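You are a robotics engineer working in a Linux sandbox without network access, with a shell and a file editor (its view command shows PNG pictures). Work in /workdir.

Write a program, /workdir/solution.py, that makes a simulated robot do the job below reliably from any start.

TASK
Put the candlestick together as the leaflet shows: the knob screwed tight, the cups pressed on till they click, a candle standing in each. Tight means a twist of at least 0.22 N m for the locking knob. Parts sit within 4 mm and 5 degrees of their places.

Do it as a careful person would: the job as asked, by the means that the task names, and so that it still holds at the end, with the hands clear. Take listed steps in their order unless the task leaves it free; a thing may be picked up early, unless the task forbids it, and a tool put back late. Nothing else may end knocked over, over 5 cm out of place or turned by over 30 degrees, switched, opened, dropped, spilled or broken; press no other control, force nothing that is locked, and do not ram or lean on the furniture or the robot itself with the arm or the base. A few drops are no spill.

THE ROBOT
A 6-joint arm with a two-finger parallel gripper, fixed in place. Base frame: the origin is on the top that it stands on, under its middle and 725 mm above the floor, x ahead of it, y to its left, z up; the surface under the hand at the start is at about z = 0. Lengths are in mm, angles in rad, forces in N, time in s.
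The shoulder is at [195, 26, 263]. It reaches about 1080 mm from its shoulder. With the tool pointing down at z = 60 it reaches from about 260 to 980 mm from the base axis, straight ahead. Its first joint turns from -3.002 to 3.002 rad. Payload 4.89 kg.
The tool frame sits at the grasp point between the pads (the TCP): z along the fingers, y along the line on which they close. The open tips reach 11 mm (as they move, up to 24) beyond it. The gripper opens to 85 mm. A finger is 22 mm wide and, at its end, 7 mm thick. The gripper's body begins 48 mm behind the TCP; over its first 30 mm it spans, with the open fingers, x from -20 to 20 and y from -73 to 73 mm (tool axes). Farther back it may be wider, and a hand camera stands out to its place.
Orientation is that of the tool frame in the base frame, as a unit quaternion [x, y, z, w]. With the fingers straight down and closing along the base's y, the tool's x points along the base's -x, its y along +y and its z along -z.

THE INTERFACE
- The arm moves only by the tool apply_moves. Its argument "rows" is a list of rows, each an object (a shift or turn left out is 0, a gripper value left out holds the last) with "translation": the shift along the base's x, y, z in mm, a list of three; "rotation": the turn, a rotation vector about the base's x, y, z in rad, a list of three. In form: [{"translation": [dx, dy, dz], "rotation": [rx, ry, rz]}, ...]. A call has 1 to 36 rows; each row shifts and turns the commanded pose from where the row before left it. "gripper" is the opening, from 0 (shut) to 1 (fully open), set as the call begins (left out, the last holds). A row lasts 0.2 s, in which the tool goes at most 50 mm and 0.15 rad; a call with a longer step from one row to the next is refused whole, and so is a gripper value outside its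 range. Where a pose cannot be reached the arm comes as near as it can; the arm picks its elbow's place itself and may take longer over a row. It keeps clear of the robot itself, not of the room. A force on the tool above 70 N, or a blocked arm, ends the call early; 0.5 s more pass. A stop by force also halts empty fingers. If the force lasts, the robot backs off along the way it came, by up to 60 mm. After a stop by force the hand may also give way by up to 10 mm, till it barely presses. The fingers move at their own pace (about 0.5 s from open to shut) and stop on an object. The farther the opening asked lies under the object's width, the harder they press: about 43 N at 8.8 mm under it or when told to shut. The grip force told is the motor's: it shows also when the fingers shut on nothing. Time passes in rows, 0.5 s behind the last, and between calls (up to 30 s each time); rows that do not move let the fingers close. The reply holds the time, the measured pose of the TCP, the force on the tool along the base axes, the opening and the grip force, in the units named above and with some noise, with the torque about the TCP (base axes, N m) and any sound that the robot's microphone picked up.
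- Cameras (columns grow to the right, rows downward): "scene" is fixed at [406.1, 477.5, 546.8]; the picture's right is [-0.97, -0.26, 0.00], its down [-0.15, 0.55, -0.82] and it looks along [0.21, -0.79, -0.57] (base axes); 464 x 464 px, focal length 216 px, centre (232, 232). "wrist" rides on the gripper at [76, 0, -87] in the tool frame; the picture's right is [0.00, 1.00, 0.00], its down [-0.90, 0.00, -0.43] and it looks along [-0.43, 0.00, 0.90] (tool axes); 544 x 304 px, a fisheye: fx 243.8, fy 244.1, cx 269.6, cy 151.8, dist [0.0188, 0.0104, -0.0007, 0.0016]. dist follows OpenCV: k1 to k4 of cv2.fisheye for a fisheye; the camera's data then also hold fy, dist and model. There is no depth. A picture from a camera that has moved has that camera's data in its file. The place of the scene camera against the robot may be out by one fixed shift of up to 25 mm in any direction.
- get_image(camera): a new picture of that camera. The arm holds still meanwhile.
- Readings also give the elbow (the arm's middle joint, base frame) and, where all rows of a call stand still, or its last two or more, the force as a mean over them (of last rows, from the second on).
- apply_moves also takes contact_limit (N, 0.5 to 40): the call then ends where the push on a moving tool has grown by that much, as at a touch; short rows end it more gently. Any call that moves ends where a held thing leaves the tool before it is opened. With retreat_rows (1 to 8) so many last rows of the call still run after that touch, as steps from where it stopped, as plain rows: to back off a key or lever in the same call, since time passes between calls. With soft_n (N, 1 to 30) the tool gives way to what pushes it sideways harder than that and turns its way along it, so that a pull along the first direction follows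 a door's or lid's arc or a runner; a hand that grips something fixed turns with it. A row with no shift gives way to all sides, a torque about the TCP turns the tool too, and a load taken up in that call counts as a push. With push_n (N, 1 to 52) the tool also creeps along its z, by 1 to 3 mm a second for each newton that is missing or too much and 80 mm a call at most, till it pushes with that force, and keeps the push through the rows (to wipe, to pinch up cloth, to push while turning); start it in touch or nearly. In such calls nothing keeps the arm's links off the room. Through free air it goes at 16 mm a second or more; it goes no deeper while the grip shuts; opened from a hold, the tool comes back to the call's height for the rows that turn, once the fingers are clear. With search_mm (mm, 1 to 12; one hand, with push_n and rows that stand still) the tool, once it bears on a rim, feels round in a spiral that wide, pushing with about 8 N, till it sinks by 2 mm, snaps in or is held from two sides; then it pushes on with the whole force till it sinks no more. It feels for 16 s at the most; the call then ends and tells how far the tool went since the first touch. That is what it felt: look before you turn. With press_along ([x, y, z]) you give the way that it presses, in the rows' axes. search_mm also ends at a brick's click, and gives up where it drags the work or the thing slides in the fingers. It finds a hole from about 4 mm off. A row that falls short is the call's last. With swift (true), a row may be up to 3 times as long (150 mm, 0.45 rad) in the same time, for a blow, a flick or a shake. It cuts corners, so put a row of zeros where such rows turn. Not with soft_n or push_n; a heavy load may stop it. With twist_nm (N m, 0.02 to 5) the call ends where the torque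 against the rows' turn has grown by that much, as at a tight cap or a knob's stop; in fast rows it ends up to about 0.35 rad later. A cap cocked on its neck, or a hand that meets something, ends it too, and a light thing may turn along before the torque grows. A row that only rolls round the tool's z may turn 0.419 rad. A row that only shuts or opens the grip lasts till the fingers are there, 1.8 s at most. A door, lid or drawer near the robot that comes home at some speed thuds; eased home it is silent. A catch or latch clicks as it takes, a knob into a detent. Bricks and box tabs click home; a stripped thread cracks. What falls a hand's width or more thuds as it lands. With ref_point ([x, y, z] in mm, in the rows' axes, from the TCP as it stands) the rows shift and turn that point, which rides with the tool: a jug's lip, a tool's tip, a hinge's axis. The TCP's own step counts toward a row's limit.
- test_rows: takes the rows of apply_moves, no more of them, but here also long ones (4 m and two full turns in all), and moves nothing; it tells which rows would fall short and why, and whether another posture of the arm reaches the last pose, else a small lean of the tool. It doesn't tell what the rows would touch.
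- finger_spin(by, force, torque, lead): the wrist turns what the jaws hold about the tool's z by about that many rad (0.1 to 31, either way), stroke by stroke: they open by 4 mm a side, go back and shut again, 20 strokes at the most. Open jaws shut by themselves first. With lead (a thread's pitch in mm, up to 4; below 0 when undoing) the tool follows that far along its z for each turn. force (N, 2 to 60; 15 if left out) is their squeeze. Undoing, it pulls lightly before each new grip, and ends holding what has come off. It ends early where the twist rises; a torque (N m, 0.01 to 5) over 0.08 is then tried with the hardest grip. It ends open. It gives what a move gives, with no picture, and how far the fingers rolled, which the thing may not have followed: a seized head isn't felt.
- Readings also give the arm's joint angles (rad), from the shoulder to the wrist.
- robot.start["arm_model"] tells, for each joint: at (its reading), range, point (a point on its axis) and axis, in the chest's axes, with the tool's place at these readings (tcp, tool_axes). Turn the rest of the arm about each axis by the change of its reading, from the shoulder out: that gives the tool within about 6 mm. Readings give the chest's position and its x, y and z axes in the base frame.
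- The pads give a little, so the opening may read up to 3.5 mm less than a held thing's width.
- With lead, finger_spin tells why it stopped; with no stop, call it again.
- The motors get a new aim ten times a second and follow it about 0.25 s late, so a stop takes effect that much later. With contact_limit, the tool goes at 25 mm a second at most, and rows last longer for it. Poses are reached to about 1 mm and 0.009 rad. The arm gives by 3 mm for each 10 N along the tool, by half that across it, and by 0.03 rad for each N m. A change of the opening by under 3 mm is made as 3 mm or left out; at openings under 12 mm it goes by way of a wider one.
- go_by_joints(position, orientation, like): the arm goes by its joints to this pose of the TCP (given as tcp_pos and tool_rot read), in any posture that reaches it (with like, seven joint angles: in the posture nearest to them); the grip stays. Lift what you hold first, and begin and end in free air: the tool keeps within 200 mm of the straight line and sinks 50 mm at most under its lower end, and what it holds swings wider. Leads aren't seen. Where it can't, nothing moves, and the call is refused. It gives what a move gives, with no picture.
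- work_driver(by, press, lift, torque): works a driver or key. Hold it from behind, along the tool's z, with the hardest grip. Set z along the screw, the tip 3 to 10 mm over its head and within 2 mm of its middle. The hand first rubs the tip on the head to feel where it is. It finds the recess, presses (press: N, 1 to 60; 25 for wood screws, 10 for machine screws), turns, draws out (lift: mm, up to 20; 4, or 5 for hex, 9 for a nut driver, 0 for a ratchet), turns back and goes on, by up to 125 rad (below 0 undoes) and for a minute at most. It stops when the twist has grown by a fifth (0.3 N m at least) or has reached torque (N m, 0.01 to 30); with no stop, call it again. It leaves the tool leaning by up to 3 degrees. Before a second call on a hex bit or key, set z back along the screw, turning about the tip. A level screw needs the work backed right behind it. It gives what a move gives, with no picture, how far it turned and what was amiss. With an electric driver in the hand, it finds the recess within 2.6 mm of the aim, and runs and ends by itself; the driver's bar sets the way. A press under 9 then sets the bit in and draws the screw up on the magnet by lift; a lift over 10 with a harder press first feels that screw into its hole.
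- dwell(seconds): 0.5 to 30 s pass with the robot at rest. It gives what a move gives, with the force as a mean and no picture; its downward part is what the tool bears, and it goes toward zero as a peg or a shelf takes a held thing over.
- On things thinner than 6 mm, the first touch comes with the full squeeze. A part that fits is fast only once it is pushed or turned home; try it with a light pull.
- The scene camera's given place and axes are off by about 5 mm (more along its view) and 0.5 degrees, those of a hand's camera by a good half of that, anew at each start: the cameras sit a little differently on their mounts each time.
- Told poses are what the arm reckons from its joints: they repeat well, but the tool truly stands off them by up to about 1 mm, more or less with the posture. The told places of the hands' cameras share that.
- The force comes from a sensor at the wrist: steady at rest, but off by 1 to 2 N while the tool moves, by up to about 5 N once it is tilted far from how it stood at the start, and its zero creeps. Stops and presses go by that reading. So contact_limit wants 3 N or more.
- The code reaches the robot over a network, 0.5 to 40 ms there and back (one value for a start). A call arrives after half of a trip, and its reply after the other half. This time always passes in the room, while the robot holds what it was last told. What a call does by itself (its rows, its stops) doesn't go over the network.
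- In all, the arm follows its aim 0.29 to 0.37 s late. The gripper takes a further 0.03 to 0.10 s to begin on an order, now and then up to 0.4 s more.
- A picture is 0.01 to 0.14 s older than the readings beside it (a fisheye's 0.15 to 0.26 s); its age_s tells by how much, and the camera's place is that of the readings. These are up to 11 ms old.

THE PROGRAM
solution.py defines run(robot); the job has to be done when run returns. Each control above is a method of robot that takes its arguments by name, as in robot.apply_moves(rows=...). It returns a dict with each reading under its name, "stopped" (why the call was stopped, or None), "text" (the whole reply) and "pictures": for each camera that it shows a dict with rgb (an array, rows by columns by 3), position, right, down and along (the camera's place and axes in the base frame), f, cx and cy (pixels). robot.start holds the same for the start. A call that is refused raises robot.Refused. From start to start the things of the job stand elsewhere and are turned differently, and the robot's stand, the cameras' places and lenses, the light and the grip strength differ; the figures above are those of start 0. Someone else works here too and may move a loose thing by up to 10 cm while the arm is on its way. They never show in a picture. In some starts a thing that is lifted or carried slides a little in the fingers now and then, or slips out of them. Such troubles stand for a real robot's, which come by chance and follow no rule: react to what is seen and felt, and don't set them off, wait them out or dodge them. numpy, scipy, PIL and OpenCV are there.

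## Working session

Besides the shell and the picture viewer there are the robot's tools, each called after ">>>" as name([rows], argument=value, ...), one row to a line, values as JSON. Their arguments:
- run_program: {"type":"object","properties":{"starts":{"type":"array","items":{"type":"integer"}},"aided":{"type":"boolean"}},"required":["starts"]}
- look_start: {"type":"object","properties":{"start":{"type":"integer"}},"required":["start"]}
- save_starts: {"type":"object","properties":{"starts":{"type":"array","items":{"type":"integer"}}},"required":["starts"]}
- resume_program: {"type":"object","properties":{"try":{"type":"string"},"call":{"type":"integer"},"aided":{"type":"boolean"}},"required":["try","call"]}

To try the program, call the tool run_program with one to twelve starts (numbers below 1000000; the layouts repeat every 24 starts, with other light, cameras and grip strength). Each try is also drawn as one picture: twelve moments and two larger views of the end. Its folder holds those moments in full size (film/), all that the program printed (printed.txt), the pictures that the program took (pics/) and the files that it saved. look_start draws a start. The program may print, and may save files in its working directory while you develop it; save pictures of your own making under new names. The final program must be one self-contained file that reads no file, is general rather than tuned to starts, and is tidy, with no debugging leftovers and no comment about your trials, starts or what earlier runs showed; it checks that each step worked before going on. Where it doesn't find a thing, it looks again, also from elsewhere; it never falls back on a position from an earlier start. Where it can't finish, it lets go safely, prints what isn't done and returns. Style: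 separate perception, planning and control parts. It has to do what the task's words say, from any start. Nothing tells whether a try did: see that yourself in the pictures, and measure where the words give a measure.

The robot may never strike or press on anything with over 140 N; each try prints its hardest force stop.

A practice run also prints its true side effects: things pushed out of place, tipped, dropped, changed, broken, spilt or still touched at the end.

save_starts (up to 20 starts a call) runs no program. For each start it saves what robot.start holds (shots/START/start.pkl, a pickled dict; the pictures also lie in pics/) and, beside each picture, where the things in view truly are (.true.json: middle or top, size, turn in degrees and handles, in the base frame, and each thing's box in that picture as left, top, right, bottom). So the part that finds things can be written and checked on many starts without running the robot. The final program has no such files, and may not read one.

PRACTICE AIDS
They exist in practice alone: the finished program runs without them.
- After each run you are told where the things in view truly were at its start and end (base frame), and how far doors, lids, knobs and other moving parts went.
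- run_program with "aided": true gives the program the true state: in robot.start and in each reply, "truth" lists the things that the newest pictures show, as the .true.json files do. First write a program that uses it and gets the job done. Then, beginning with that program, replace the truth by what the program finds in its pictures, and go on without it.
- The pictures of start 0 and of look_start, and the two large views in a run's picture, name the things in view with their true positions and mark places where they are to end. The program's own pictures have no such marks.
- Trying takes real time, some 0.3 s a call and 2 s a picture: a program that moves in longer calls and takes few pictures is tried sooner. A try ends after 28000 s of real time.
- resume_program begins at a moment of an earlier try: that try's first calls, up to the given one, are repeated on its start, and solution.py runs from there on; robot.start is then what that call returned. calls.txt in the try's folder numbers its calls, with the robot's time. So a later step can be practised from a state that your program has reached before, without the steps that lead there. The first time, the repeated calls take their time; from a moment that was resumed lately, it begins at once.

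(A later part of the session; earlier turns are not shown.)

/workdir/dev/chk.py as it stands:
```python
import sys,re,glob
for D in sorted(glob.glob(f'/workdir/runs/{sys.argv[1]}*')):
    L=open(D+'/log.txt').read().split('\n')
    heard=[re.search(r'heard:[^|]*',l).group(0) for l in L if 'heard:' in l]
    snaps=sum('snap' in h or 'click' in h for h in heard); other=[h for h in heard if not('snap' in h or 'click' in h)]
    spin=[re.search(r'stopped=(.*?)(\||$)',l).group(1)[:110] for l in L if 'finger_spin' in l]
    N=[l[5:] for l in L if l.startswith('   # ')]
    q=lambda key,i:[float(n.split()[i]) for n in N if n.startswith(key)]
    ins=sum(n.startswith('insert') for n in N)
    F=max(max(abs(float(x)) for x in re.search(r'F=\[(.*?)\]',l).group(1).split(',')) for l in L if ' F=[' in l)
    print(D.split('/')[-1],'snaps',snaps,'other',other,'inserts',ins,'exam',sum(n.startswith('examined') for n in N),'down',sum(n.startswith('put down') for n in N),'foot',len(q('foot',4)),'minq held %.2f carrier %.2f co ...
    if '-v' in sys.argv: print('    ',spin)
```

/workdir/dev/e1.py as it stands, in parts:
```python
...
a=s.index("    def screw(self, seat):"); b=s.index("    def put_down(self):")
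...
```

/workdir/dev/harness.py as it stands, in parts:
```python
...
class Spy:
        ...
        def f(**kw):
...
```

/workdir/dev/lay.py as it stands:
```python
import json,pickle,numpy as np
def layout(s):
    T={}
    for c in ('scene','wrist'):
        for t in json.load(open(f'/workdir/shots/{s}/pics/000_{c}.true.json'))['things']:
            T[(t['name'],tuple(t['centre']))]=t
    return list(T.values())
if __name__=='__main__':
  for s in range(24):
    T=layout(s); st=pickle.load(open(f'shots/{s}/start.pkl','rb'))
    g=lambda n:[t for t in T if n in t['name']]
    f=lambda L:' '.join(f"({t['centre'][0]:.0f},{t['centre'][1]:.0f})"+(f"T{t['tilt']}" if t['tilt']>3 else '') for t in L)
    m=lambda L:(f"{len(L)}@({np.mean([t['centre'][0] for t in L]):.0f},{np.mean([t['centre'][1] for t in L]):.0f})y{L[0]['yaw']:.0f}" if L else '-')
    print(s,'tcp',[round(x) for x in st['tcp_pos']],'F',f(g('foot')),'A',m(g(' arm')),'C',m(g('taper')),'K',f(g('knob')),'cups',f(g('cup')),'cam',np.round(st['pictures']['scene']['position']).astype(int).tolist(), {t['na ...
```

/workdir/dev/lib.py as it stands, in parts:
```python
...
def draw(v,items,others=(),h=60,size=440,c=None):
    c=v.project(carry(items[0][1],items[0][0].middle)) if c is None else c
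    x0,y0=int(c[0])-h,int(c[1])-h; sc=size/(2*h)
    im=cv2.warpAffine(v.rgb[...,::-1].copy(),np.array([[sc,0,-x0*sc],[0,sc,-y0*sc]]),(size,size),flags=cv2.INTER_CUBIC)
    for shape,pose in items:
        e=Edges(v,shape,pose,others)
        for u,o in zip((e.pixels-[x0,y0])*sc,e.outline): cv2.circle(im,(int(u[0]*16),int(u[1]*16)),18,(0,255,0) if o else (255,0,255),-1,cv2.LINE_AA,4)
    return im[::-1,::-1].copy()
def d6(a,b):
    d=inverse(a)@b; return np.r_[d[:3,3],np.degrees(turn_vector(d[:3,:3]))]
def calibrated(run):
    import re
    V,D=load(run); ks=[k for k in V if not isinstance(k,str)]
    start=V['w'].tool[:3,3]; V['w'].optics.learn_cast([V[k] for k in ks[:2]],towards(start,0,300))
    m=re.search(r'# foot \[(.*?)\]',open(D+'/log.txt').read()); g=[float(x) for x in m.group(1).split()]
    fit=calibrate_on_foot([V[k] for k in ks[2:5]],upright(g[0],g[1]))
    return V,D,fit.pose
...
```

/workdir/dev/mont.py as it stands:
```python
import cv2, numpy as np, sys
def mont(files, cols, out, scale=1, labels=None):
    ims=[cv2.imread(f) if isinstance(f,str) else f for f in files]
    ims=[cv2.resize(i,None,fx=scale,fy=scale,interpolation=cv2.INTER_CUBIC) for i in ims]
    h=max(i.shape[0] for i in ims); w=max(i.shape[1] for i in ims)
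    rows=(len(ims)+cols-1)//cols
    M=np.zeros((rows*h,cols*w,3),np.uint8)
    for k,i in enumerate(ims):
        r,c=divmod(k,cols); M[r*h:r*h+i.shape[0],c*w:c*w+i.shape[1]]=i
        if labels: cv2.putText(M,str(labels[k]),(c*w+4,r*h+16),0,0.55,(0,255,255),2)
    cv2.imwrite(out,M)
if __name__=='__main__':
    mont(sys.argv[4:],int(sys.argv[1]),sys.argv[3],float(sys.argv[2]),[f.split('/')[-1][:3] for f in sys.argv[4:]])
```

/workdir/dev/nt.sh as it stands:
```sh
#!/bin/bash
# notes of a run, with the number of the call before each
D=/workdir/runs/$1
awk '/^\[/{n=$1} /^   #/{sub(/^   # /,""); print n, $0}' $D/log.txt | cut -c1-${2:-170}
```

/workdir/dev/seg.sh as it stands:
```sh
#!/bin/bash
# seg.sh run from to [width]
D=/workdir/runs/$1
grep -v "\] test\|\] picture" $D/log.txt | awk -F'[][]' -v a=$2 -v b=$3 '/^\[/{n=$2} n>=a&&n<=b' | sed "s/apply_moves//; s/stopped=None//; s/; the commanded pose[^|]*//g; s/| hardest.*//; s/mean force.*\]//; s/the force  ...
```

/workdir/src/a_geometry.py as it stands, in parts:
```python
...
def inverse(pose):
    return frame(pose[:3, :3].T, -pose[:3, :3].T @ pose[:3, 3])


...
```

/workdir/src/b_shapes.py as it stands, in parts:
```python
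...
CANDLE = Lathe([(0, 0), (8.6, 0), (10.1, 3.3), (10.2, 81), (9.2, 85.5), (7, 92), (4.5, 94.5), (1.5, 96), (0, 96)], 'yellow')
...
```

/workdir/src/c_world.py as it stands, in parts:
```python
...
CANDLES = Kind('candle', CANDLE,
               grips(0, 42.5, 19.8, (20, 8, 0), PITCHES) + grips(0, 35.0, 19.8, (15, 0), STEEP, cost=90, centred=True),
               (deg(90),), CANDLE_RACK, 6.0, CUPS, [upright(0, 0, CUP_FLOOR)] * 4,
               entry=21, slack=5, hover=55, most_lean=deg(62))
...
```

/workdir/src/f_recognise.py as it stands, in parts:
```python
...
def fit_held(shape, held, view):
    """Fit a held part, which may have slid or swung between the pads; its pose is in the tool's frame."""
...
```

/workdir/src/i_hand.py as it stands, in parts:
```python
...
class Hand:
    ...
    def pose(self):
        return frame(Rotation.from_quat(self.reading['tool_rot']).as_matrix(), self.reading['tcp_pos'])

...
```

>>> run_program(starts=[340,346,365,363,367,374,377,381])

```text
start 340: the program ran to its end; ended at 852 s after 507 calls; force stops 0; side effects: none; picture: runs/036_start340/film.png
truly, at the start (base frame, mm): candlestick foot middle [290.0, -300.0, 57.0], turned -165.0 degrees; candlestick arm middle [374.0, -16.0, 40.0], turned -18.0 degrees; taper candle middle [353.0, -458.0, 54.0], turned -90.0 degrees; candlestick arm middle [361.0, -55.0, 40.0], turned -18.0 degrees; taper candle middle [353.0, -508.0, 54.0], turned -90.0 degrees; candlestick arm middle [348.0, -95.0, 40.0], turned -18.0 degrees; taper candle middle [353.0, -558.0, 54.0], turned -90.0 degrees; candlestick arm middle [335.0, -135.0, 40.0], turned -18.0 degrees; taper candle middle [353.0, -608.0, 54.0], turned -90.0 degrees; candle cup middle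 [305.0, -480.0, 20.0], turned -90.0 degrees; candle cup middle [426.0, -664.0, 18.0], turned 67.0 degrees; candle cup middle [87.0, -360.0, 18.0], turned -96.0 degrees; candle cup middle [197.0, -726.0, 18.0], turned 78.0 degrees; locking knob middle [129.0, -449.0, 20.0], turned 153.0 degrees; leaflet middle [567.0, -375.0, 133.0], turned -90.0 degrees; arm holder middle [354.0, -75.0, 11.0], turned -108.0 degrees
truly, at the end (base frame, mm): candlestick foot middle [293.0, -343.0, 57.0], turned -129.0 degrees; candlestick arm middle [244.0, -301.0, 85.0], turned 138.0 degrees; taper candle middle [365.0, -260.0, 165.0], turned -53.0 degrees; candlestick arm middle [252.0, -393.0, 86.0], turned -129.0 degrees; taper candle middle [381.0, -407.0, 165.0], turned 80.0 degrees; candlestick arm middle [334.0, -294.0, 85.0], turned 49.0 degrees; taper candle middle [224.0, -427.0, 166.0], turned -99.0 degrees; candlestick arm middle [344.0, -381.0, 86.0], turned -36.0 degrees; taper candle middle [210.0, -271.0, 165.0], turned -129.0 degrees; candle cup middle [364.0, -260.0, 120.0], turned 67.0 degrees; candle cup middle [224.0, -427.0, 120.0], turned -18.0 degrees; candle cup middle [381.0, -407.0, 120.0], turned 24.0 degrees; candle cup middle [210.0, -271.0, 120.0], turned 157.0 degrees; locking knob middle [293.0, -343.0, 122.0], turned -134.0 degrees; leaflet middle [567.0, -375.0, 133.0], turned -90.0 degrees; candle holder middle [353.0, -533.0, 14.0], turned -90.0 degrees
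Setback: there is no free way for the arm.
The candlestick is put together.

start 346: the program ran to its end; ended at 690 s after 348 calls; force stops 0; side effects: none; picture: runs/036_start346/film.png
truly, at the start (base frame, mm): candlestick foot middle [310.0, -170.0, 57.0], turned -165.0 degrees; candlestick arm middle [348.0, 214.0, 40.0], turned 33.0 degrees; taper candle middle [675.0, -129.0, 54.0], turned -48.0 degrees; candlestick arm middle [371.0, 178.0, 40.0], turned 33.0 degrees; taper candle middle [709.0, -166.0, 54.0], turned -48.0 degrees; candlestick arm middle [394.0, 143.0, 40.0], turned 33.0 degrees; taper candle middle [742.0, -204.0, 54.0], turned -48.0 degrees; candlestick arm middle [416.0, 108.0, 40.0], turned 33.0 degrees; taper candle middle [776.0, -241.0, 54.0], turned -48.0 degrees; candle cup middle [719.0, -358.0, 19.0], turned 95.0 degrees; candle cup middle [624.0, -211.0, 17.0], turned -53.0 degrees; candle cup middle [557.0, -163.0, 18.0], turned 18.0 degrees; candle cup middle [751.0, -83.0, 18.0], turned -1.0 degrees; locking knob middle [253.0, 245.0, 20.0], turned -78.0 degrees; cup holder middle [624.0, -272.0, 12.0], turned -40.0 degrees; candle holder middle [725.0, -185.0, 14.0], turned -48.0 degrees
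truly, at the end (base frame, mm): candlestick foot middle [310.0, -170.0, 57.0], turned -165.0 degrees; candlestick arm middle [294.0, -108.0, 85.0], turned 105.0 degrees; taper candle middle [340.0, -275.0, 166.0], turned -92.0 degrees; candlestick arm middle [248.0, -187.0, 86.0], turned -164.0 degrees; taper candle middle [417.0, -142.0, 165.0], turned -62.0 degrees; candlestick arm middle [328.0, -232.0, 86.0], turned -74.0 degrees; taper candle middle [205.0, -200.0, 166.0], turned -108.0 degrees; candlestick arm middle [373.0, -154.0, 85.0], turned 15.0 degrees; taper candle middle [283.0, -64.0, 165.0], turned 15.0 degrees; candle cup middle [283.0, -65.0, 120.0], turned -19.0 degrees; candle cup middle [416.0, -142.0, 120.0], turned -56.0 degrees; candle cup middle [340.0, -275.0, 120.0], turned -27.0 degrees; candle cup middle [205.0, -200.0, 120.0], turned 150.0 degrees; locking knob middle [310.0, -170.0, 122.0], turned 177.0 degrees
Setback: the knob slipped out of the fingers.
The candlestick is put together.

start 365: the program ran to its end; ended at 574 s after 314 calls; force stops 0; side effects: none; picture: runs/036_start365/film.png
truly, at the start (base frame, mm): candlestick foot middle [292.0, -449.0, 57.0], turned 4.0 degrees; candlestick arm middle [300.0, -131.0, 40.0], turned -6.0 degrees; taper candle middle [379.0, -581.0, 54.0], turned -92.0 degrees; candlestick arm middle [295.0, -173.0, 40.0], turned -6.0 degrees; taper candle middle [377.0, -631.0, 54.0], turned -92.0 degrees; candlestick arm middle [291.0, -214.0, 40.0], turned -6.0 degrees; taper candle middle [376.0, -681.0, 54.0], turned -92.0 degrees; candlestick arm middle [287.0, -256.0, 40.0], turned -6.0 degrees; taper candle middle [375.0, -731.0, 54.0], turned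 -92.0 degrees; candle cup middle [272.0, -765.0, 18.0], turned 21.0 degrees; candle cup middle [98.0, -570.0, 18.0], turned 159.0 degrees; candle cup middle [118.0, -468.0, 18.0], turned 109.0 degrees; candle cup middle [188.0, -821.0, 17.0], turned 64.0 degrees; locking knob middle [330.0, -5.0, 20.0], turned 84.0 degrees; cup holder middle [233.0, -692.0, 12.0], turned -97.0 degrees; candle holder middle [377.0, -656.0, 14.0], turned -92.0 degrees
truly, at the end (base frame, mm): candlestick foot middle [292.0, -449.0, 57.0], turned 4.0 degrees; candlestick arm middle [288.0, -385.0, 85.0], turned 94.0 degrees; taper candle middle [400.0, -442.0, 165.0], turned -87.0 degrees; candlestick arm middle [227.0, -455.0, 86.0], turned -175.0 degrees; taper candle middle [300.0, -559.0, 165.0], turned -102.0 degrees; candlestick arm middle [296.0, -514.0, 85.0], turned -85.0 degrees; taper candle middle [284.0, -340.0, 165.0], turned -87.0 degrees; candlestick arm middle [356.0, -445.0, 86.0], turned 4.0 degrees; taper candle middle [183.0, -459.0, 166.0], turned -102.0 degrees; candle cup middle [300.0, -559.0, 120.0], turned -4.0 degrees; candle cup middle [285.0, -340.0, 120.0], turned 163.0 degrees; candle cup middle [401.0, -442.0, 120.0], turned 129.0 degrees; candle cup middle [183.0, -458.0, 120.0], turned 53.0 degrees; locking knob middle [292.0, -449.0, 122.0], turned 64.0 degrees; leaflet middle [495.0, -327.0, 133.0], turned -90.0 degrees; candle holder middle [377.0, -656.0, 14.0], turned -92.0 degrees
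The candlestick is put together.

start 363: the program ran to its end; ended at 554 s after 306 calls; force stops 0; side effects: none; picture: runs/036_start363/film.png
truly, at the start (base frame, mm): candlestick foot middle [361.0, -387.0, 57.0], turned 145.0 degrees; candlestick arm middle [343.0, -82.0, 40.0], turned 2.0 degrees; taper candle middle [349.0, -573.0, 54.0], turned -71.0 degrees; candlestick arm middle [344.0, -124.0, 40.0], turned 2.0 degrees; taper candle middle [365.0, -620.0, 54.0], turned -71.0 degrees; candlestick arm middle [345.0, -166.0, 40.0], turned 2.0 degrees; taper candle middle [381.0, -667.0, 54.0], turned -71.0 degrees; candlestick arm middle [346.0, -208.0, 40.0], turned 2.0 degrees; taper candle middle [397.0, -714.0, 54.0], turned -71.0 degrees; candle cup middle [171.0, -676.0, 18.0], turned -10.0 degrees; candle cup middle [241.0, -690.0, 32.0], turned 129.0 degrees; candle cup middle [181.0, -519.0, 18.0], turned 54.0 degrees; candle cup middle [180.0, -772.0, 18.0], turned -136.0 degrees; locking knob middle [202.0, -351.0, 20.0], turned 40.0 degrees; leaflet middle [600.0, -496.0, 133.0], turned -88.0 degrees; arm holder middle [344.0, -145.0, 11.0], turned -88.0 degrees
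truly, at the end (base frame, mm): candlestick foot middle [361.0, -387.0, 57.0], turned 145.0 degrees; candlestick arm middle [307.0, -351.0, 85.0], turned 146.0 degrees; taper candle middle [297.0, -477.0, 165.0], turned -77.0 degrees; candlestick arm middle [323.0, -440.0, 85.0], turned -125.0 degrees; taper candle middle [449.0, -451.0, 166.0], turned -61.0 degrees; candlestick arm middle [398.0, -335.0, 86.0], turned 55.0 degrees; taper candle middle [270.0, -327.0, 165.0], turned -76.0 degrees; candlestick arm middle [413.0, -425.0, 86.0], turned -35.0 degrees; taper candle middle [423.0, -299.0, 166.0], turned -45.0 degrees; candle cup middle [297.0, -477.0, 120.0], turned -30.0 degrees; candle cup middle [270.0, -326.0, 120.0], turned 139.0 degrees; candle cup middle [449.0, -451.0, 120.0], turned 48.0 degrees; candle cup middle [423.0, -298.0, 120.0], turned 54.0 degrees; locking knob middle [360.0, -387.0, 122.0], turned -164.0 degrees; leaflet middle [600.0, -496.0, 133.0], turned -88.0 degrees; candle holder middle [373.0, -643.0, 14.0], turned -71.0 degrees
The candlestick is put together.

start 367: the program ran to its end; ended at 575 s after 329 calls; force stops 0; side effects: none; picture: runs/036_start367/film.png
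truly, at the start (base frame, mm): candlestick foot middle [328.0, -365.0, 57.0], turned -126.0 degrees; candlestick arm middle [361.0, -89.0, 40.0], turned -16.0 degrees; taper candle middle [402.0, -549.0, 54.0], turned -89.0 degrees; candlestick arm middle [350.0, -130.0, 40.0], turned -16.0 degrees; taper candle middle [403.0, -599.0, 54.0], turned -89.0 degrees; candlestick arm middle [339.0, -170.0, 40.0], turned -16.0 degrees; taper candle middle [404.0, -649.0, 54.0], turned -89.0 degrees; candlestick arm middle [327.0, -210.0, 40.0], turned -16.0 degrees; taper candle middle [405.0, -699.0, 54.0], turned -89.0 degrees; candle cup middle [107.0, -605.0, 18.0], turned -88.0 degrees; candle cup middle [89.0, -348.0, 18.0], turned -89.0 degrees; candle cup middle [184.0, -758.0, 18.0], turned -23.0 degrees; candle cup middle [370.0, -764.0, 18.0], turned 83.0 degrees; locking knob middle [155.0, -391.0, 20.0], turned 66.0 degrees; leaflet middle [573.0, -339.0, 133.0], turned -89.0 degrees; arm holder middle [344.0, -150.0, 11.0], turned -106.0 degrees
truly, at the end (base frame, mm): candlestick foot middle [328.0, -364.0, 57.0], turned -125.0 degrees; candlestick arm middle [275.0, -327.0, 86.0], turned 145.0 degrees; candlestick arm middle [291.0, -418.0, 86.0], turned -125.0 degrees; taper candle middle [418.0, -427.0, 165.0], turned -79.0 degrees; candlestick arm middle [365.0, -312.0, 85.0], turned 55.0 degrees; taper candle middle [266.0, -455.0, 166.0], turned -94.0 degrees; candlestick arm middle [381.0, -402.0, 85.0], turned -35.0 degrees; taper candle middle [239.0, -301.0, 166.0], turned -94.0 degrees; candle cup middle [417.0, -427.0, 120.0], turned -63.0 degrees; candle cup middle [266.0, -454.0, 120.0], turned -64.0 degrees; candle cup middle [239.0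, -301.0, 120.0], turned 77.0 degrees; locking knob middle [328.0, -364.0, 122.0], turned -107.0 degrees; leaflet middle [573.0, -339.0, 133.0], turned -89.0 degrees; cup holder middle [215.0, -610.0, 12.0], turned -90.0 degrees; arm holder middle [344.0, -150.0, 11.0], turned -105.0 degrees; candle holder middle [403.0, -624.0, 14.0], turned -89.0 degrees
The candlestick is put together.

start 374: the program ran to its end; ended at 509 s after 278 calls; force stops 0; side effects: none; picture: runs/036_start374/film.png
truly, at the start (base frame, mm): candlestick foot middle [151.0, -425.0, 57.0], turned -81.0 degrees; candlestick arm middle [354.0, -139.0, 40.0], turned -11.0 degrees; taper candle middle [363.0, -505.0, 54.0], turned -104.0 degrees; candlestick arm middle [345.0, -180.0, 40.0], turned -11.0 degrees; taper candle middle [351.0, -554.0, 54.0], turned -104.0 degrees; candlestick arm middle [337.0, -221.0, 40.0], turned -11.0 degrees; taper candle middle [339.0, -602.0, 54.0], turned -104.0 degrees; candlestick arm middle [329.0, -262.0, 40.0], turned -11.0 degrees; taper candle middle [327.0, -651.0, 54.0], turned -104.0 degrees; candle cup middle [248.0, -820.0, 18.0], turned -9.0 degrees; candle cup middle [132.0, -705.0, 18.0], turned 72.0 degrees; candle cup middle [196.0, -549.0, 32.0], turned -101.0 degrees; candle cup middle [182.0, -818.0, 18.0], turned 32.0 degrees; locking knob middle [204.0, -298.0, 20.0], turned 102.0 degrees; leaflet middle [563.0, -506.0, 133.0], turned -91.0 degrees; arm holder middle [341.0, -201.0, 11.0], turned -101.0 degrees
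truly, at the end (base frame, mm): candlestick foot middle [151.0, -425.0, 57.0], turned -81.0 degrees; candlestick arm middle [141.0, -361.0, 86.0], turned 99.0 degrees; taper candle middle [167.0, -533.0, 165.0], turned -124.0 degrees; candlestick arm middle [87.0, -435.0, 85.0], turned -170.0 degrees; taper candle middle [259.0, -409.0, 166.0], turned -109.0 degrees; candlestick arm middle [160.0, -488.0, 86.0], turned -82.0 degrees; taper candle middle [134.0, -317.0, 166.0], turned -116.0 degrees; candlestick arm middle [215.0, -415.0, 86.0], turned 9.0 degrees; taper candle middle [43.0, -443.0, 165.0], turned -140.0 degrees; candle cup middle [43.0, -443.0, 120.0], turned 91.0 degrees; candle cup middle [259.0, -408.0, 120.0], turned 51.0 degrees; candle cup middle [166.0, -533.0, 120.0], turned -91.0 degrees; candle cup middle [134.0, -317.0, 120.0], turned 133.0 degrees; locking knob middle [151.0, -425.0, 122.0], turned -129.0 degrees; cup holder middle [213.0, -656.0, 12.0], turned -87.0 degrees; candle holder middle [345.0, -578.0, 14.0], turned -104.0 degrees
The candlestick is put together.

start 377: the program ran to its end; ended at 521 s after 288 calls; force stops 0; side effects: none; picture: runs/036_start377/film.png
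truly, at the start (base frame, mm): candlestick foot middle [220.0, -399.0, 57.0], turned -87.0 degrees; candlestick arm middle [337.0, -131.0, 40.0], turned -35.0 degrees; taper candle middle [328.0, -611.0, 54.0], turned -100.0 degrees; candlestick arm middle [313.0, -165.0, 40.0], turned -35.0 degrees; taper candle middle [319.0, -660.0, 54.0], turned -100.0 degrees; candlestick arm middle [289.0, -200.0, 40.0], turned -35.0 degrees; taper candle middle [310.0, -709.0, 54.0], turned -100.0 degrees; candlestick arm middle [264.0, -234.0, 40.0], turned -35.0 degrees; taper candle middle [300.0, -759.0, 54.0], turned -100.0 degrees; candle cup middle [416.0, -588.0, 18.0], turned 109.0 degrees; candle cup middle [242.0, -517.0, 18.0], turned 28.0 degrees; candle cup middle [76.0, -531.0, 18.0], turned -32.0 degrees; candle cup middle [112.0, -741.0, 18.0], turned -21.0 degrees; locking knob middle [40.0, -459.0, 20.0], turned -91.0 degrees; cup holder middle [215.0, -660.0, 12.0], turned -90.0 degrees
truly, at the end (base frame, mm): candlestick foot middle [221.0, -399.0, 57.0], turned -87.0 degrees; candlestick arm middle [217.0, -334.0, 85.0], turned 93.0 degrees; taper candle middle [227.0, -508.0, 166.0], turned -111.0 degrees; candlestick arm middle [156.0, -403.0, 85.0], turned -176.0 degrees; taper candle middle [330.0, -393.0, 165.0], turned -97.0 degrees; candlestick arm middle [224.0, -464.0, 86.0], turned -86.0 degrees; taper candle middle [112.0, -406.0, 165.0], turned -127.0 degrees; candlestick arm middle [285.0, -396.0, 85.0], turned 3.0 degrees; taper candle middle [215.0, -289.0, 165.0], turned -88.0 degrees; candle cup middle [112.0, -406.0, 120.0], turned 53.0 degrees; candle cup middle [227.0, -508.0, 120.0], turned 17.0 degrees; candle cup middle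 [330.0, -393.0, 120.0], turned -43.0 degrees; candle cup middle [215.0, -290.0, 120.0], turned -123.0 degrees; locking knob middle [221.0, -399.0, 122.0], turned -98.0 degrees; cup holder middle [215.0, -660.0, 12.0], turned -90.0 degrees; arm holder middle [300.0, -182.0, 11.0], turned -125.0 degrees
The candlestick is put together.

start 381: the program ran to its end; ended at 617 s after 345 calls; force stops 0; side effects: none; picture: runs/036_start381/film.png
truly, at the start (base frame, mm): candlestick foot middle [347.0, -346.0, 57.0], turned -176.0 degrees; candlestick arm middle [341.0, -12.0, 40.0], turned 17.0 degrees; taper candle middle [342.0, -548.0, 54.0], turned -82.0 degrees; candlestick arm middle [353.0, -52.0, 40.0], turned 17.0 degrees; taper candle middle [350.0, -598.0, 54.0], turned -82.0 degrees; candlestick arm middle [365.0, -93.0, 40.0], turned 17.0 degrees; taper candle middle [357.0, -647.0, 54.0], turned -82.0 degrees; candlestick arm middle [377.0, -133.0, 40.0], turned 17.0 degrees; taper candle middle [364.0, -696.0, 54.0], turned -82.0 degrees; candle cup middle [461.0, -740.0, 18.0], turned 85.0 degrees; candle cup middle [125.0, -299.0, 18.0], turned 176.0 degrees; candle cup middle [491.0, -656.0, 18.0], turned 138.0 degrees; candle cup middle [177.0, -480.0, 32.0], turned -73.0 degrees; locking knob middle [207.0, -196.0, 20.0], turned 111.0 degrees; cup holder middle [174.0, -589.0, 12.0], turned -97.0 degrees; candle holder middle [353.0, -622.0, 14.0], turned -82.0 degrees
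truly, at the end (base frame, mm): candlestick foot middle [347.0, -346.0, 57.0], turned -176.0 degrees; candlestick arm middle [342.0, -281.0, 86.0], turned 94.0 degrees; taper candle middle [353.0, -455.0, 165.0], turned -77.0 degrees; candlestick arm middle [282.0, -350.0, 86.0], turned -175.0 degrees; taper candle middle [456.0, -340.0, 165.0], turned -63.0 degrees; candlestick arm middle [351.0, -410.0, 85.0], turned -86.0 degrees; taper candle middle [238.0, -355.0, 166.0], turned -100.0 degrees; candlestick arm middle [411.0, -342.0, 86.0], turned 3.0 degrees; taper candle middle [339.0, -237.0, 166.0], turned -69.0 degrees; candle cup middle [354.0, -455.0, 120.0], turned 45.0 degrees; candle cup middle [339.0, -237.0, 120.0], turned -135.0 degrees; candle cup middle [238.0, -354.0, 120.0], turned 111.0 degrees; candle cup middle [456.0, -340.0, 120.0], turned -40.0 degrees; locking knob middle [347.0, -346.0, 122.0], turned 98.0 degrees; leaflet middle [578.0, -394.0, 133.0], turned -94.0 degrees; candle holder middle [353.0, -622.0, 14.0], turned -82.0 degrees
Setback: the candle is not where it was.
The candlestick is put together.
```

```bash
cd /workdir; python3 dev/chk.py 036; dev/nt.sh 036_start340 170 | grep -v "spot\|leaflet" | sed -n '20,140p'; grep -h "# twist\|# knob" runs/036*/log.txt | awk '{printf "%s ", ($2=="knob") ? "| knob " $3 "\n" : $3}'
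```

```text
036_start340 snaps 4 other ['heard: thud, thud'] inserts 19 exam 6 down 3 foot 5 minq held 0.29 carrier 0.00 confirm 0.68 Fmax 20.8 knob [0.36] ['there is no free way for the arm']
036_start346 snaps 4 other [] inserts 13 exam 3 down 2 foot 1 minq held 0.50 carrier 0.62 confirm 0.67 Fmax 13.5 knob [0.61] ['the knob slipped out of the fingers']
036_start363 snaps 4 other [] inserts 15 exam 2 down 0 foot 1 minq held 0.77 carrier 0.66 confirm 0.73 Fmax 25.4 knob [-0.06] []
036_start365 snaps 4 other [] inserts 13 exam 1 down 2 foot 1 minq held 0.63 carrier 0.80 confirm 0.71 Fmax 24.9 knob [0.65] []
036_start367 snaps 4 other [] inserts 15 exam 5 down 0 foot 1 minq held 0.63 carrier 0.60 confirm 0.72 Fmax 24.2 knob [-0.62] []
036_start374 snaps 4 other [] inserts 13 exam 0 down 0 foot 1 minq held 0.68 carrier 0.62 confirm 0.74 Fmax 25.3 knob [0.12] []
036_start377 snaps 4 other [] inserts 13 exam 0 down 1 foot 1 minq held 0.70 carrier 0.68 confirm 0.74 Fmax 11.8 knob [0.77] []
036_start381 snaps 4 other [] inserts 13 exam 2 down 2 foot 1 minq held 0.76 carrier 0.76 confirm 0.70 Fmax 19.8 knob [-0.25] ['the candle is not where it was']
[70] pick arm (45 20 0 180 10.00) 53 0.90 [0.2 -0.0 0.6] [373.9 -15.1 39.4]
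[71] at grip [0.5 0.4 -0.2]
[76] held arm 0.81 [0.2 -0.0 -0.8] [0.1 0.1 0.1]
[76] carrier 1 0.90 [0.2 0.3 -0.0] [-0.0 -0.0 -0.1]
[78] insert arm 0.45 [-0.1 -0.8] [-0.5 -0.9 0.5]
[81] confirm arm 1 0.87 [-2.0 -0.7 0.8] 1.33
[84] pick knob (0 11 0 None 32.30) 2 0.76 [-0.1 0.5 0.1] [129.1 -450.1 19.2]
[85] at grip [0.3 -0.2 0.0]
[90] held knob 0.73 [0.2 0.1 -0.4] [0.1 0.2 -0.0]
[90] carrier 0 0.90 [-0.8 -0.4 0.0] [0.0 0.0 -0.3]
[92] insert knob 8.06 [0.1 0.1] [0.1 0.0 1.7]
[134] twist 0.06 [-1.3 3.3 14.2]
[135] twist 0.11 [-1.8 2.8 11.8]
[136] twist 0.14 [-1.6 3.0 11.7]
[137] twist 0.16 [-1.6 2.6 12.0]
[138] twist 0.14 [-1.8 3.1 12.5]
[139] twist 0.21 [-1.2 3.5 12.3]
[140] twist 0.17 [-2.0 3.2 13.0]
[141] twist 0.19 [-1.7 3.4 12.4]
[142] twist 0.29 [-1.7 3.8 12.7]
[143] twist 0.29 [-1.4 2.9 12.5]
[144] twist 0.33 [-1.4 2.9 12.3]
[144] knob 0.36 True
[155] holder 0.86 [-1.7 -2.6 -0.2]
[155] holder 0.76 [-3.2 2.4 -0.4]
[155] examined cup 0.76 [305.3 -480.2 18.6] 91.58
[158] pick cup (0 9 -100 None 39.00) 264 0.76 [-0.2 -0.3 -0.0] [305.3 -480.2 19.8]
[159] at grip [-0.7 -0.2 0.7]
[164] held cup 0.62 [-1.3 0.1 2.4] [0.0 -0.0 -0.0]
[166] put down cup 50.00 [-0.2 -0.2 -2.7]
[177] examined cup 0.64 [130.1 -550.6 16.1] 51.72
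[180] pick cup (0 10 -20 None 26.90) 19 0.76 [-0.3 -0.2 -0.3] [130.1 -550.6 16.7]
[181] at grip [-0.8 -0.2 -0.9]
[186] held cup 0.64 [-0.8 0.3 -0.8] [-0.0 0.0 0.0]
[186] carrier 0 0.64 [0.4 -2.1 -0.7] [-0.6 -0.4 0.7]
[188] insert cup 0.84 [0.6 -0.1] [0.3 -0.4 2.1]
[200] examined cup 0.63 [87.0 -360.1 14.6] 1.74
[203] pick cup (0 10 10 None 26.90) 11 0.55 [0.6 -0.3 -0.1] [87.0 -360.1 17.6]
[204] at grip [0.1 -0.5 -0.2]
[209] held cup 0.59 [-2.3 0.1 1.5] [-0.0 -0.0 0.0]
[209] carrier 3 0.84 [-0.2 -2.1 -1.3] [-0.6 -0.4 0.5]
[211] insert cup 0.01 [-0.7 -1.0] [0.5 -0.8 2.5]
[223] holder 0.82 [-0.3 -0.2 -0.3]
[223] examined cup 0.65 [426.4 -664.2 15.1] 1.29
[226] pick cup (0 10 0 None 26.90) 4 0.76 [-0.6 -0.0 0.0] [426.4 -664.2 17.6]
[227] at grip [-0.4 0.2 -0.4]
[232] held cup 0.75 [-0.7 -0.0 0.2] [-0.0 -0.1 0.0]
[232] carrier 2 0.75 [-0.7 -0.8 -0.7] [0.1 -0.2 0.9]
[234] insert cup 8.82 [-0.6 -0.2] [-0.6 0.5 -0.3]
[235] pushed 1.42 [-0.3 -0.8] [-0.3 -0.3 1.4]
[247] holder 0.90 [-0.1 1.0 -0.4]
[247] examined cup 0.61 [197.2 -725.9 16.5] 2.71
[250] pick cup (0 10 10 None 26.90) 21 0.65 [-0.8 -0.2 -0.0] [197.2 -725.9 17.6]
[251] at grip [0.1 -0.1 0.9]
[256] held cup 0.69 [0.0 0.1 -1.3] [0.1 0.1 -0.0]
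[256] carrier 1 0.83 [-0.3 -0.8 -0.4] [0.0 -0.0 0.1]
[258] insert cup 2.00 [0.2 -0.3] [-0.1 -1.0 2.1]
[265] pick candle (0 20 0 None 19.80) 7 0.81 [0.0 -0.1 -0.1] [353.4 -458.0 54.1]
[266] at grip [-0.2 -0.1 -0.1]
[271] held candle 0.83 [-0.2 0.2 -0.0] [0.0 0.0 0.0]
[271] carrier 0 0.76 [-0.4 -0.2 -0.2] [-0.1 0.8 -0.0]
[273] insert candle -0.62 [0.6 -0.1] [0.3 0.5 1.8]
[276] confirm candle 0 0.89 [0.6 -1.4 -0.6] 1.41
[279] pick candle (0 20 0 None 19.80) 1 0.87 [-0.0 -0.5 -0.1] [353.5 -508.0 54.1]
[280] at grip [-0.3 -0.2 0.1]
[285] held candle 0.85 [-0.3 -0.0 12.3] [0.0 -6.0 0.0]
[285] carrier 3 0.72 [0.0 1.3 -0.2] [-0.5 -0.5 0.0]
[288] held candle 0.67 [0.2 -0.1 -0.8] [-0.0 0.1 -0.0]
[288] carrier 3 0.73 [0.7 -0.7 0.1] [-0.7 -0.7 -0.0]
[290] insert candle 7.35 [0.7 -1.0] [0.3 -0.6 2.3]
[291] pushed 7.15 [0.4 -1.4] [0.2 -1.0 3.1]
[294] insert candle 7.55 [0.7 1.6] [0.1 -0.8 2.2]
[295] pushed 7.25 [1.0 1.2] [0.3 -0.9 3.1]
[298] insert candle -6.75 [-0.3 -2.3] [1.1 -2.8 2.2]
[302] held candle 0.63 [-9.1 0.7 2.9] [-0.1 -17.0 -0.0]
[302] carrier 3 0.00 [2.7 -2.2 0.0] [0.0 0.2 0.0]
[311] SETBACK there is no free way for the arm
[314] held candle 0.60 [3.1 -0.0 16.9] [-0.0 -1.7 -0.0]
[314] carrier 3 0.50 [-0.4 6.0 0.2] [-0.0 0.0 -0.0]
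[329] foot [290.0 -340.0 0.0] 0.81 [292.6 -342.3 -0.1] [-0.9 -0.3 -3.0]
[332] held candle 0.64 [4.3 -0.6 5.8] [0.1 -0.4 -0.0]
[332] carrier 3 0.83 [-0.6 5.5 -0.0] [0.0 -0.0 0.0]
[335] held candle 0.67 [-2.1 0.4 0.5] [-0.1 -12.1 0.0]
[335] carrier 2 0.84 [-0.5 -0.9 0.0] [-0.0 0.0 -0.0]
[338] held candle 0.58 [-16.9 -0.3 -2.9] [0.1 -12.0 0.0]
[338] carrier 2 0.00 [0.0 0.0 0.0] [0.0 0.0 0.0]
[341] held candle 0.53 [-13.5 -0.1 12.7] [0.1 -10.0 0.1]
[341] carrier 2 0.78 [0.1 0.2 -0.1] [0.7 -1.0 0.0]
[344] held candle 0.45 [-24.3 -0.7 3.9] [0.2 -17.4 0.2]
[344] carrier 1 0.76 [-0.9 -4.8 -0.1] [0.2 0.8 0.0]
[347] held candle 0.29 [22.9 -1.2 18.4] [0.3 15.0 0.3]
[349] put down candle 90.00 [-0.3 -0.4 -9.4]
[360] examined candle 0.95 [130.2 -507.6 9.9] 90.16
[363] pick candle (0 0 -60 None 19.80) 142 0.86 [-0.2 -0.2 -0.3] [130.2 -507.6 10.2]
[364] at grip [-0.9 -0.2 0.2]
[369] held candle 0.89 [0.0 0.0 -1.0] [0.0 0.2 0.1]
[369] carrier 1 0.51 [-0.7 0.6 -0.0] [-0.4 0.4 -0.0]
[390] foot [290.0 -345.0 0.0] 0.87 [292.7 -342.7 -0.1] [-0.9 -0.3 -3.0]
[393] held candle 0.91 [-0.1 0.1 0.4] [-0.0 0.1 -0.0]
[393] carrier 1 0.00 [1.0 4.0 0.0] [-0.0 -0.0 -0.0]
[395] insert candle -7.69 [-0.4 -0.6] [-0.4 0.1 0.2]
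[399] held candle 0.91 [-0.0 -0.0 -0.0] [0.0 0.0 0.0]
[399] carrier 1 0.00 [1.4 4.1 0.0] [-0.2 0.1 -0.0]
[401] insert candle -7.71 [-0.2 -0.2] [0.1 -0.5 0.3]
[405] held candle 0.91 [-0.0 -0.0 -0.0] [-0.0 0.0 -0.0]
[405] carrier 1 0.00 [0.5 3.6 -0.0] [-0.1 0.0 -0.0]
[407] insert candle -7.45 [0.5 -0.7] [0.2 -0.1 0.9]
[411] held candle 0.86 [-0.8 -0.0 1.3] [-0.0 -0.1 -0.0]
[413] put down candle 0.00 [-0.3 0.1 -0.5]
[418] pick candle (0 20 0 None 19.80) 0 0.93 [0.6 0.1 -0.2] [130.0 -580.0 48.0]
[419] at grip [-0.0 -0.0 0.1]
[424] held candle 0.88 [-0.3 0.1 0.0] [-0.3 0.0 -0.0]
[424] carrier 2 0.00 [-0.5 0.9 0.0] [-0.1 0.0 -0.0]
[439] foot [290.0 -345.0 0.0] 0.82 [292.6 -342.4 -0.1] [-0.9 -0.3 -3.0]
[442] held candle 0.82 [0.8 -0.1 -0.6] [0.2 0.0 -0.0]
[442] carrier 3 0.71 [-1.1 5.6 -0.2] [0.3 0.8 0.0]
[445] held candle 0.85 [-0.0 0.0 -0.1] [0.0 -0.0 0.0]
[445] carrier 3 0.74 [0.4 0.0 -0.2] [-0.1 -0.6 -0.0]
[447] insert candle 0.35 [-0.0 0.1] [0.5 -0.1 1.9]
[450] confirm candle 3 0.89 [0.8 2.2 -0.0] 0.79
[453] pick candle (0 20 0 None 19.80) 1 0.85 [-0.1 -0.1 -0.0] [353.6 -557.5 54.2]
0.06 0.11 0.14 0.16 0.14 0.21 0.17 0.19 0.29 0.29 0.33 | knob 0.36
 0.09 0.19 0.18 0.24 0.24 0.24 0.29 0.36 0.42 | knob 0.61
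 0.10 0.11 0.13 0.15 0.18 0.21 0.28 0.27 0.32 0.37 0.40 | knob -0.06
 0.11 0.12 0.15 0.18 0.20 0.23 0.27 0.23 0.24 0.35 0.33 0.39 | knob 0.65
 0.12 0.14 0.09 0.14 0.18 0.20 0.23 0.26 0.29 0.33 0.37 | knob -0.62
 0.11 0.13 0.16 0.20 0.18 0.24 0.24 0.30 0.34 0.38 | knob 0.12
 0.11 0.13 0.13 0.14 0.15 0.19 0.22 0.24 0.27 0.24 0.32 0.36 0.40 | knob 0.77
 0.04 0.06 0.05 0.06 0.08 0.05 0.04 0.07 0.17 0.22 0.21 0.23 0.31 0.32 0.34 | knob -0.25
 
```

View /workdir/runs/036_start367/film.png

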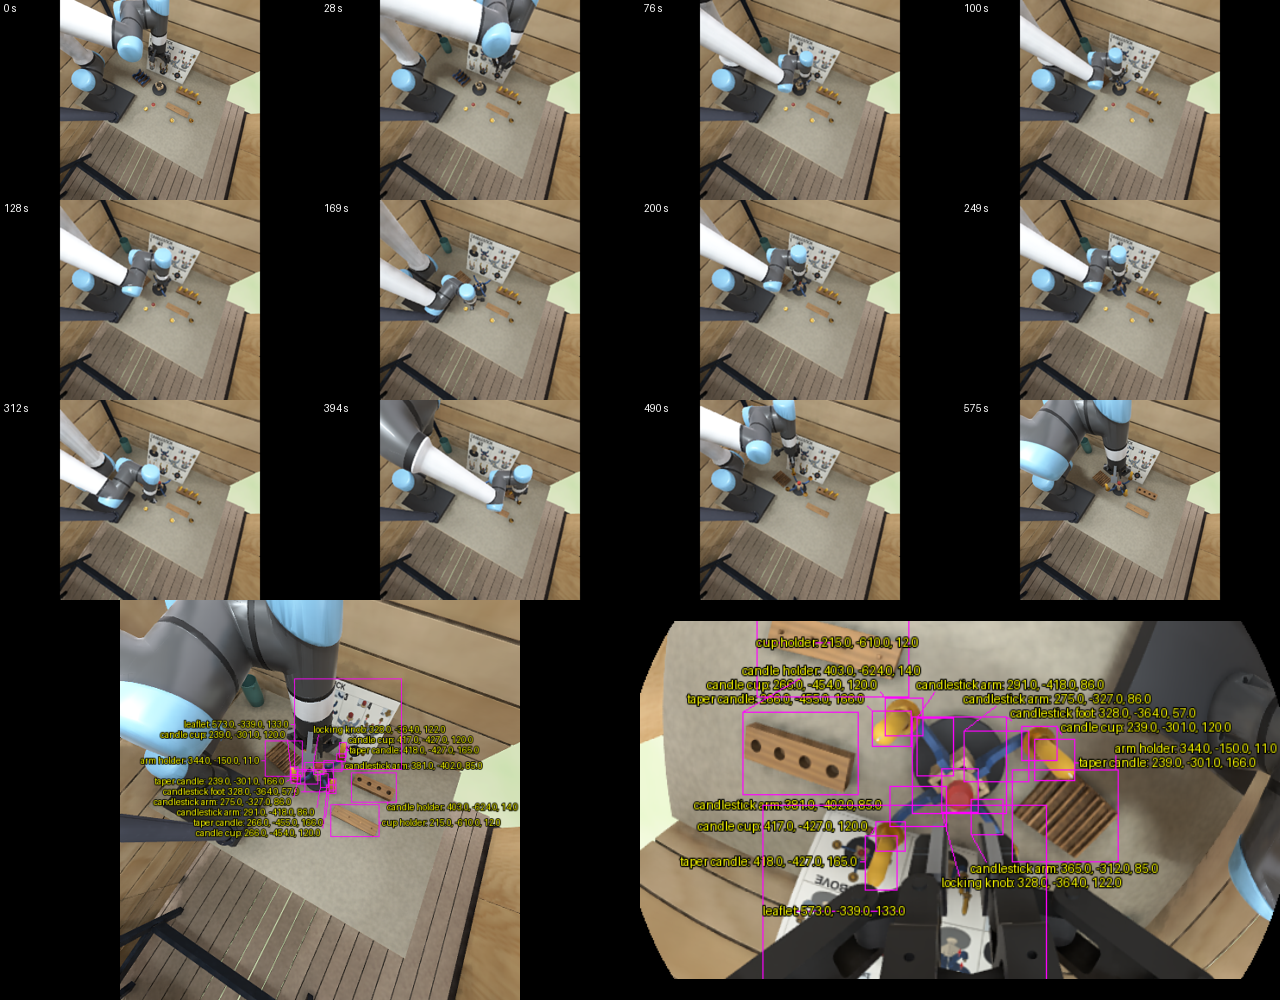

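```bash
cd /workdir; dev/seg.sh 036_start340 281 316 260; grep -n "thud" runs/036_start340/log.txt | cut -c1-100
```

```text
[281] t=534.2  3 {gripper: 0.09} p=[353.1, -508.5, 72.1] q=[-1.279, 0.565] F=[-0.5, 0.3, 0.0] M=[0.02, -0.09, 0.0] w=19.6 g=33.3  
[282] t=535.8  5 {} p=[352.9, -508.4, 143.7] q=[-1.278, 0.438] F=[-0.6, 0.2, -0.5] M=[-0.03, -0.09, -0.01] w=19.6 g=33.1  
[284] t=537.9  7 {} p=[319.1, -405.7, 238.4] q=[-1.286, 0.066] F=[-0.6, -0.1, -0.8] M=[0.02, -0.1, 0.01] w=19.6 g=33.1  
   # held candle 0.85 [-0.3 -0.0 12.3] [0.0 -6.0 0.0]
   # carrier 3 0.72 [0.0 1.3 -0.2] [-0.5 -0.5 0.0]
[287] t=541.1  3 {} p=[318.9, -408.2, 250.7] q=[-1.314, 0.089] F=[-0.5, 0.1, -0.6] M=[0.0, -0.08, 0.0] w=19.6 g=32.7  
   # held candle 0.67 [0.2 -0.1 -0.8] [-0.0 0.1 -0.0]
   # carrier 3 0.73 [0.7 -0.7 0.1] [-0.7 -0.7 -0.0]
[289] t=546.0  3 {} p=[318.8, -408.4, 220.1] q=[-1.314, 0.129] F=[-0.5, -0.6, -0.1] M=[0.09, -0.08, 0.02] w=19.6 g=32.6  
[290] t=548.0  9 {contact_limit: 5} p=[319.7, -409.7, 201.8] q=[-1.312, 0.161] F=[-0.2, -0.5, 1.7] M=[0.02, -0.08, 0.0] w=19.6 g=32.6 stopped=stopped in row 8: TOUCH
   # insert candle 7.35 [0.7 -1.0] [0.3 -0.6 2.3]
[291] t=549.6  8 {contact_limit: np.float64(12.7)} p=[319.4, -410.1, 201.6] q=[-1.314, 0.161] F=[-0.3, -0.9, 2.5] M=[0.08, -0.12, 0.01] w=19.6 g=32.7 stopped=stopped in row 5: TOUCH
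   # pushed 7.15 [0.4 -1.4] [0.2 -1.0 3.1]
[292] t=550.4  1 {} p=[318.8, -408.9, 220.0] q=[-1.314, 0.131] F=[-0.2, -0.3, -0.7] M=[0.06, -0.05, 0.0] w=19.6 g=32.4  
[293] t=551.5  2 {} p=[319.7, -406.7, 220.5] q=[-1.311, 0.127] F=[-0.5, -0.5, -1.0] M=[0.09, -0.09, 0.0] w=19.6 g=33.0  
[294] t=553.4  9 {contact_limit: 5} p=[319.7, -407.1, 202.0] q=[-1.311, 0.155] F=[-0.4, -0.7, 1.6] M=[0.06, -0.1, 0.02] w=19.6 g=32.2 stopped=stopped in row 7: TOUCH
   # insert candle 7.55 [0.7 1.6] [0.1 -0.8 2.2]
[295] t=554.9  8 {contact_limit: np.float64(12.8)} p=[320.0, -407.5, 201.7] q=[-1.311, 0.157] F=[-0.2, -0.8, 2.5] M=[0.04, -0.1, 0.0] w=19.6 g=33.0 stopped=stopped in row 5: TOUCH
   # pushed 7.25 [1.0 1.2] [0.3 -0.9 3.1]
[296] t=555.7  1 {} p=[320.1, -406.0, 220.3] q=[-1.311, 0.127] F=[-0.4, -0.1, -0.9] M=[0.03, -0.08, -0.01] w=19.6 g=33.1  
[297] t=556.8  2 {} p=[318.6, -411.8, 220.1] q=[-1.316, 0.136] F=[-0.4, -0.1, -0.1] M=[0.01, -0.06, 0.01] w=19.6 g=33.1  
[298] t=559.2  9 {contact_limit: 5} p=[318.7, -411.0, 187.7] q=[-1.316, 0.185] F=[0.6, -2.7, 1.6] M=[-0.16, -0.19, -0.03] w=19.6 g=33.2  
   # insert candle -6.75 [-0.3 -2.3] [1.1 -2.8 2.2]
[299] t=560.7  4 {} p=[318.5, -410.2, 248.0] q=[-1.319, 0.087] F=[-0.8, 0.8, -18.5] M=[-0.47, -0.57, -0.02] w=20.0 g=32.7  
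[301] t=562.0  3 {} p=[318.8, -409.0, 250.1] q=[-1.309, 0.099] F=[-1.1, -0.4, -17.2] M=[-0.49, -0.51, 0.03] w=20.0 g=32.7  
   # held candle 0.63 [-9.1 0.7 2.9] [-0.1 -17.0 -0.0]
   # carrier 3 0.00 [2.7 -2.2 0.0] [0.0 0.2 0.0]
[304] t=569.9  13 {} p=[263.6, -286.3, 429.3] q=[-1.203, -0.222] F=[0.7, -0.9, -20.8] M=[0.21, -0.48, -0.03] w=20.0 g=33.1  
[307] t=573.6  15 {} p=[305.1, -274.2, 429.2] q=[-1.353, -0.272] F=[-0.7, -0.9, -19.2] M=[-0.34, -0.2, 0.0] w=20.0 g=32.9  
[310] t=578.1  18 {} p=[201.3, -294.5, 297.3] q=[-1.504, -0.41] F=[0.0, 0.2, -0.9] M=[-0.01, 0.0, 0.0] w=19.6 g=32.7   | heard: thud, thud
   # SETBACK there is no free way for the arm
[313] t=580.5  7 {} p=[324.8, -404.8, 253.1] q=[-1.079, 0.148] F=[0.2, 0.5, -1.4] M=[-0.07, 0.07, 0.0] w=19.6 g=32.3  
   # held candle 0.60 [3.1 -0.0 16.9] [-0.0 -1.7 -0.0]
   # carrier 3 0.50 [-0.4 6.0 0.2] [-0.0 0.0 -0.0]
[316] t=585.0  9 {} p=[263.3, -286.6, 430.1] q=[-1.203, -0.223] F=[0.3, 0.1, -1.1] M=[0.01, 0.05, 0.0] w=19.6 g=32.9  
413:[310] t=578.1 apply_moves 18 {} p=[201.3, -294.5, 297.3] R=[0.039, 0.999, 0.003, -0.026] q=[-1.5
```

```bash
cd /workdir/dev; cat > t42.py <<'E'
from lib import *
V,D,foot=calibrated('036_start340')
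g=[g for g in CANDLES.grips if g.family==(0,20,0,None,19.8)][0]
held=inverse(g.pose); ims=[]
for k in (271,285,288,302,305,308,314,332):
    v=V[k]; f=fit_held(CANDLE,held,v)
    print(k,round(f.quality,2),d6(held,f.pose), f.pose[:3,3], v.tool[:3,3])
    ims.append(draw(v,[(CANDLE,v.tool@f.pose)],h=130,size=440,c=np.array([270,170])))
    held=f.pose if k!=271 else held
cv2.imwrite('/workdir/view/a.png',np.vstack([np.hstack(ims[i:i+4]) for i in (0,4)]))
E
python3 t42.py
```

```text
271 0.83 [ 0.01  0.13 -0.15 -0.03  0.05  0.  ] [-0.01  0.13 66.12] [ 397.   -272.33  237.89]
285 0.87 [  5.25  -0.03 -11.9   -0.07  -6.06  -0.  ] [-5.25 -0.03 77.88] [ 319.48 -405.38  238.03]
288 0.7 [-0.2  -0.07  0.56  0.04  0.06  0.  ] [-4.99 -0.1  77.34] [ 318.96 -408.05  250.64]
302 0.65 [ 26.19   0.68  -9.16   0.13 -17.55   0.  ] [-31.99   0.58  83.71] [ 319.25 -408.91  250.13]
305 0.61 [ 41.31  -0.15   4.8   -0.01 -25.04   0.05] [-67.94   0.42  62.8 ] [ 264.09 -286.18  428.79]
308 0.61 [-24.49  -0.     2.98   0.    16.34  -0.03] [-49.51   0.41  79.2 ] [ 305.58 -274.33  429.29]
314 0.56 [13.22 -0.11 -6.56 -0.   -8.65  0.01] [-64.19   0.31  77.69] [ 325.13 -404.73  253.38]
332 0.63 [-42.73  -0.21  -0.85   0.    19.13  -0.04] [-32.45   0.1  106.32] [ 388.24 -398.91  267.49]
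```

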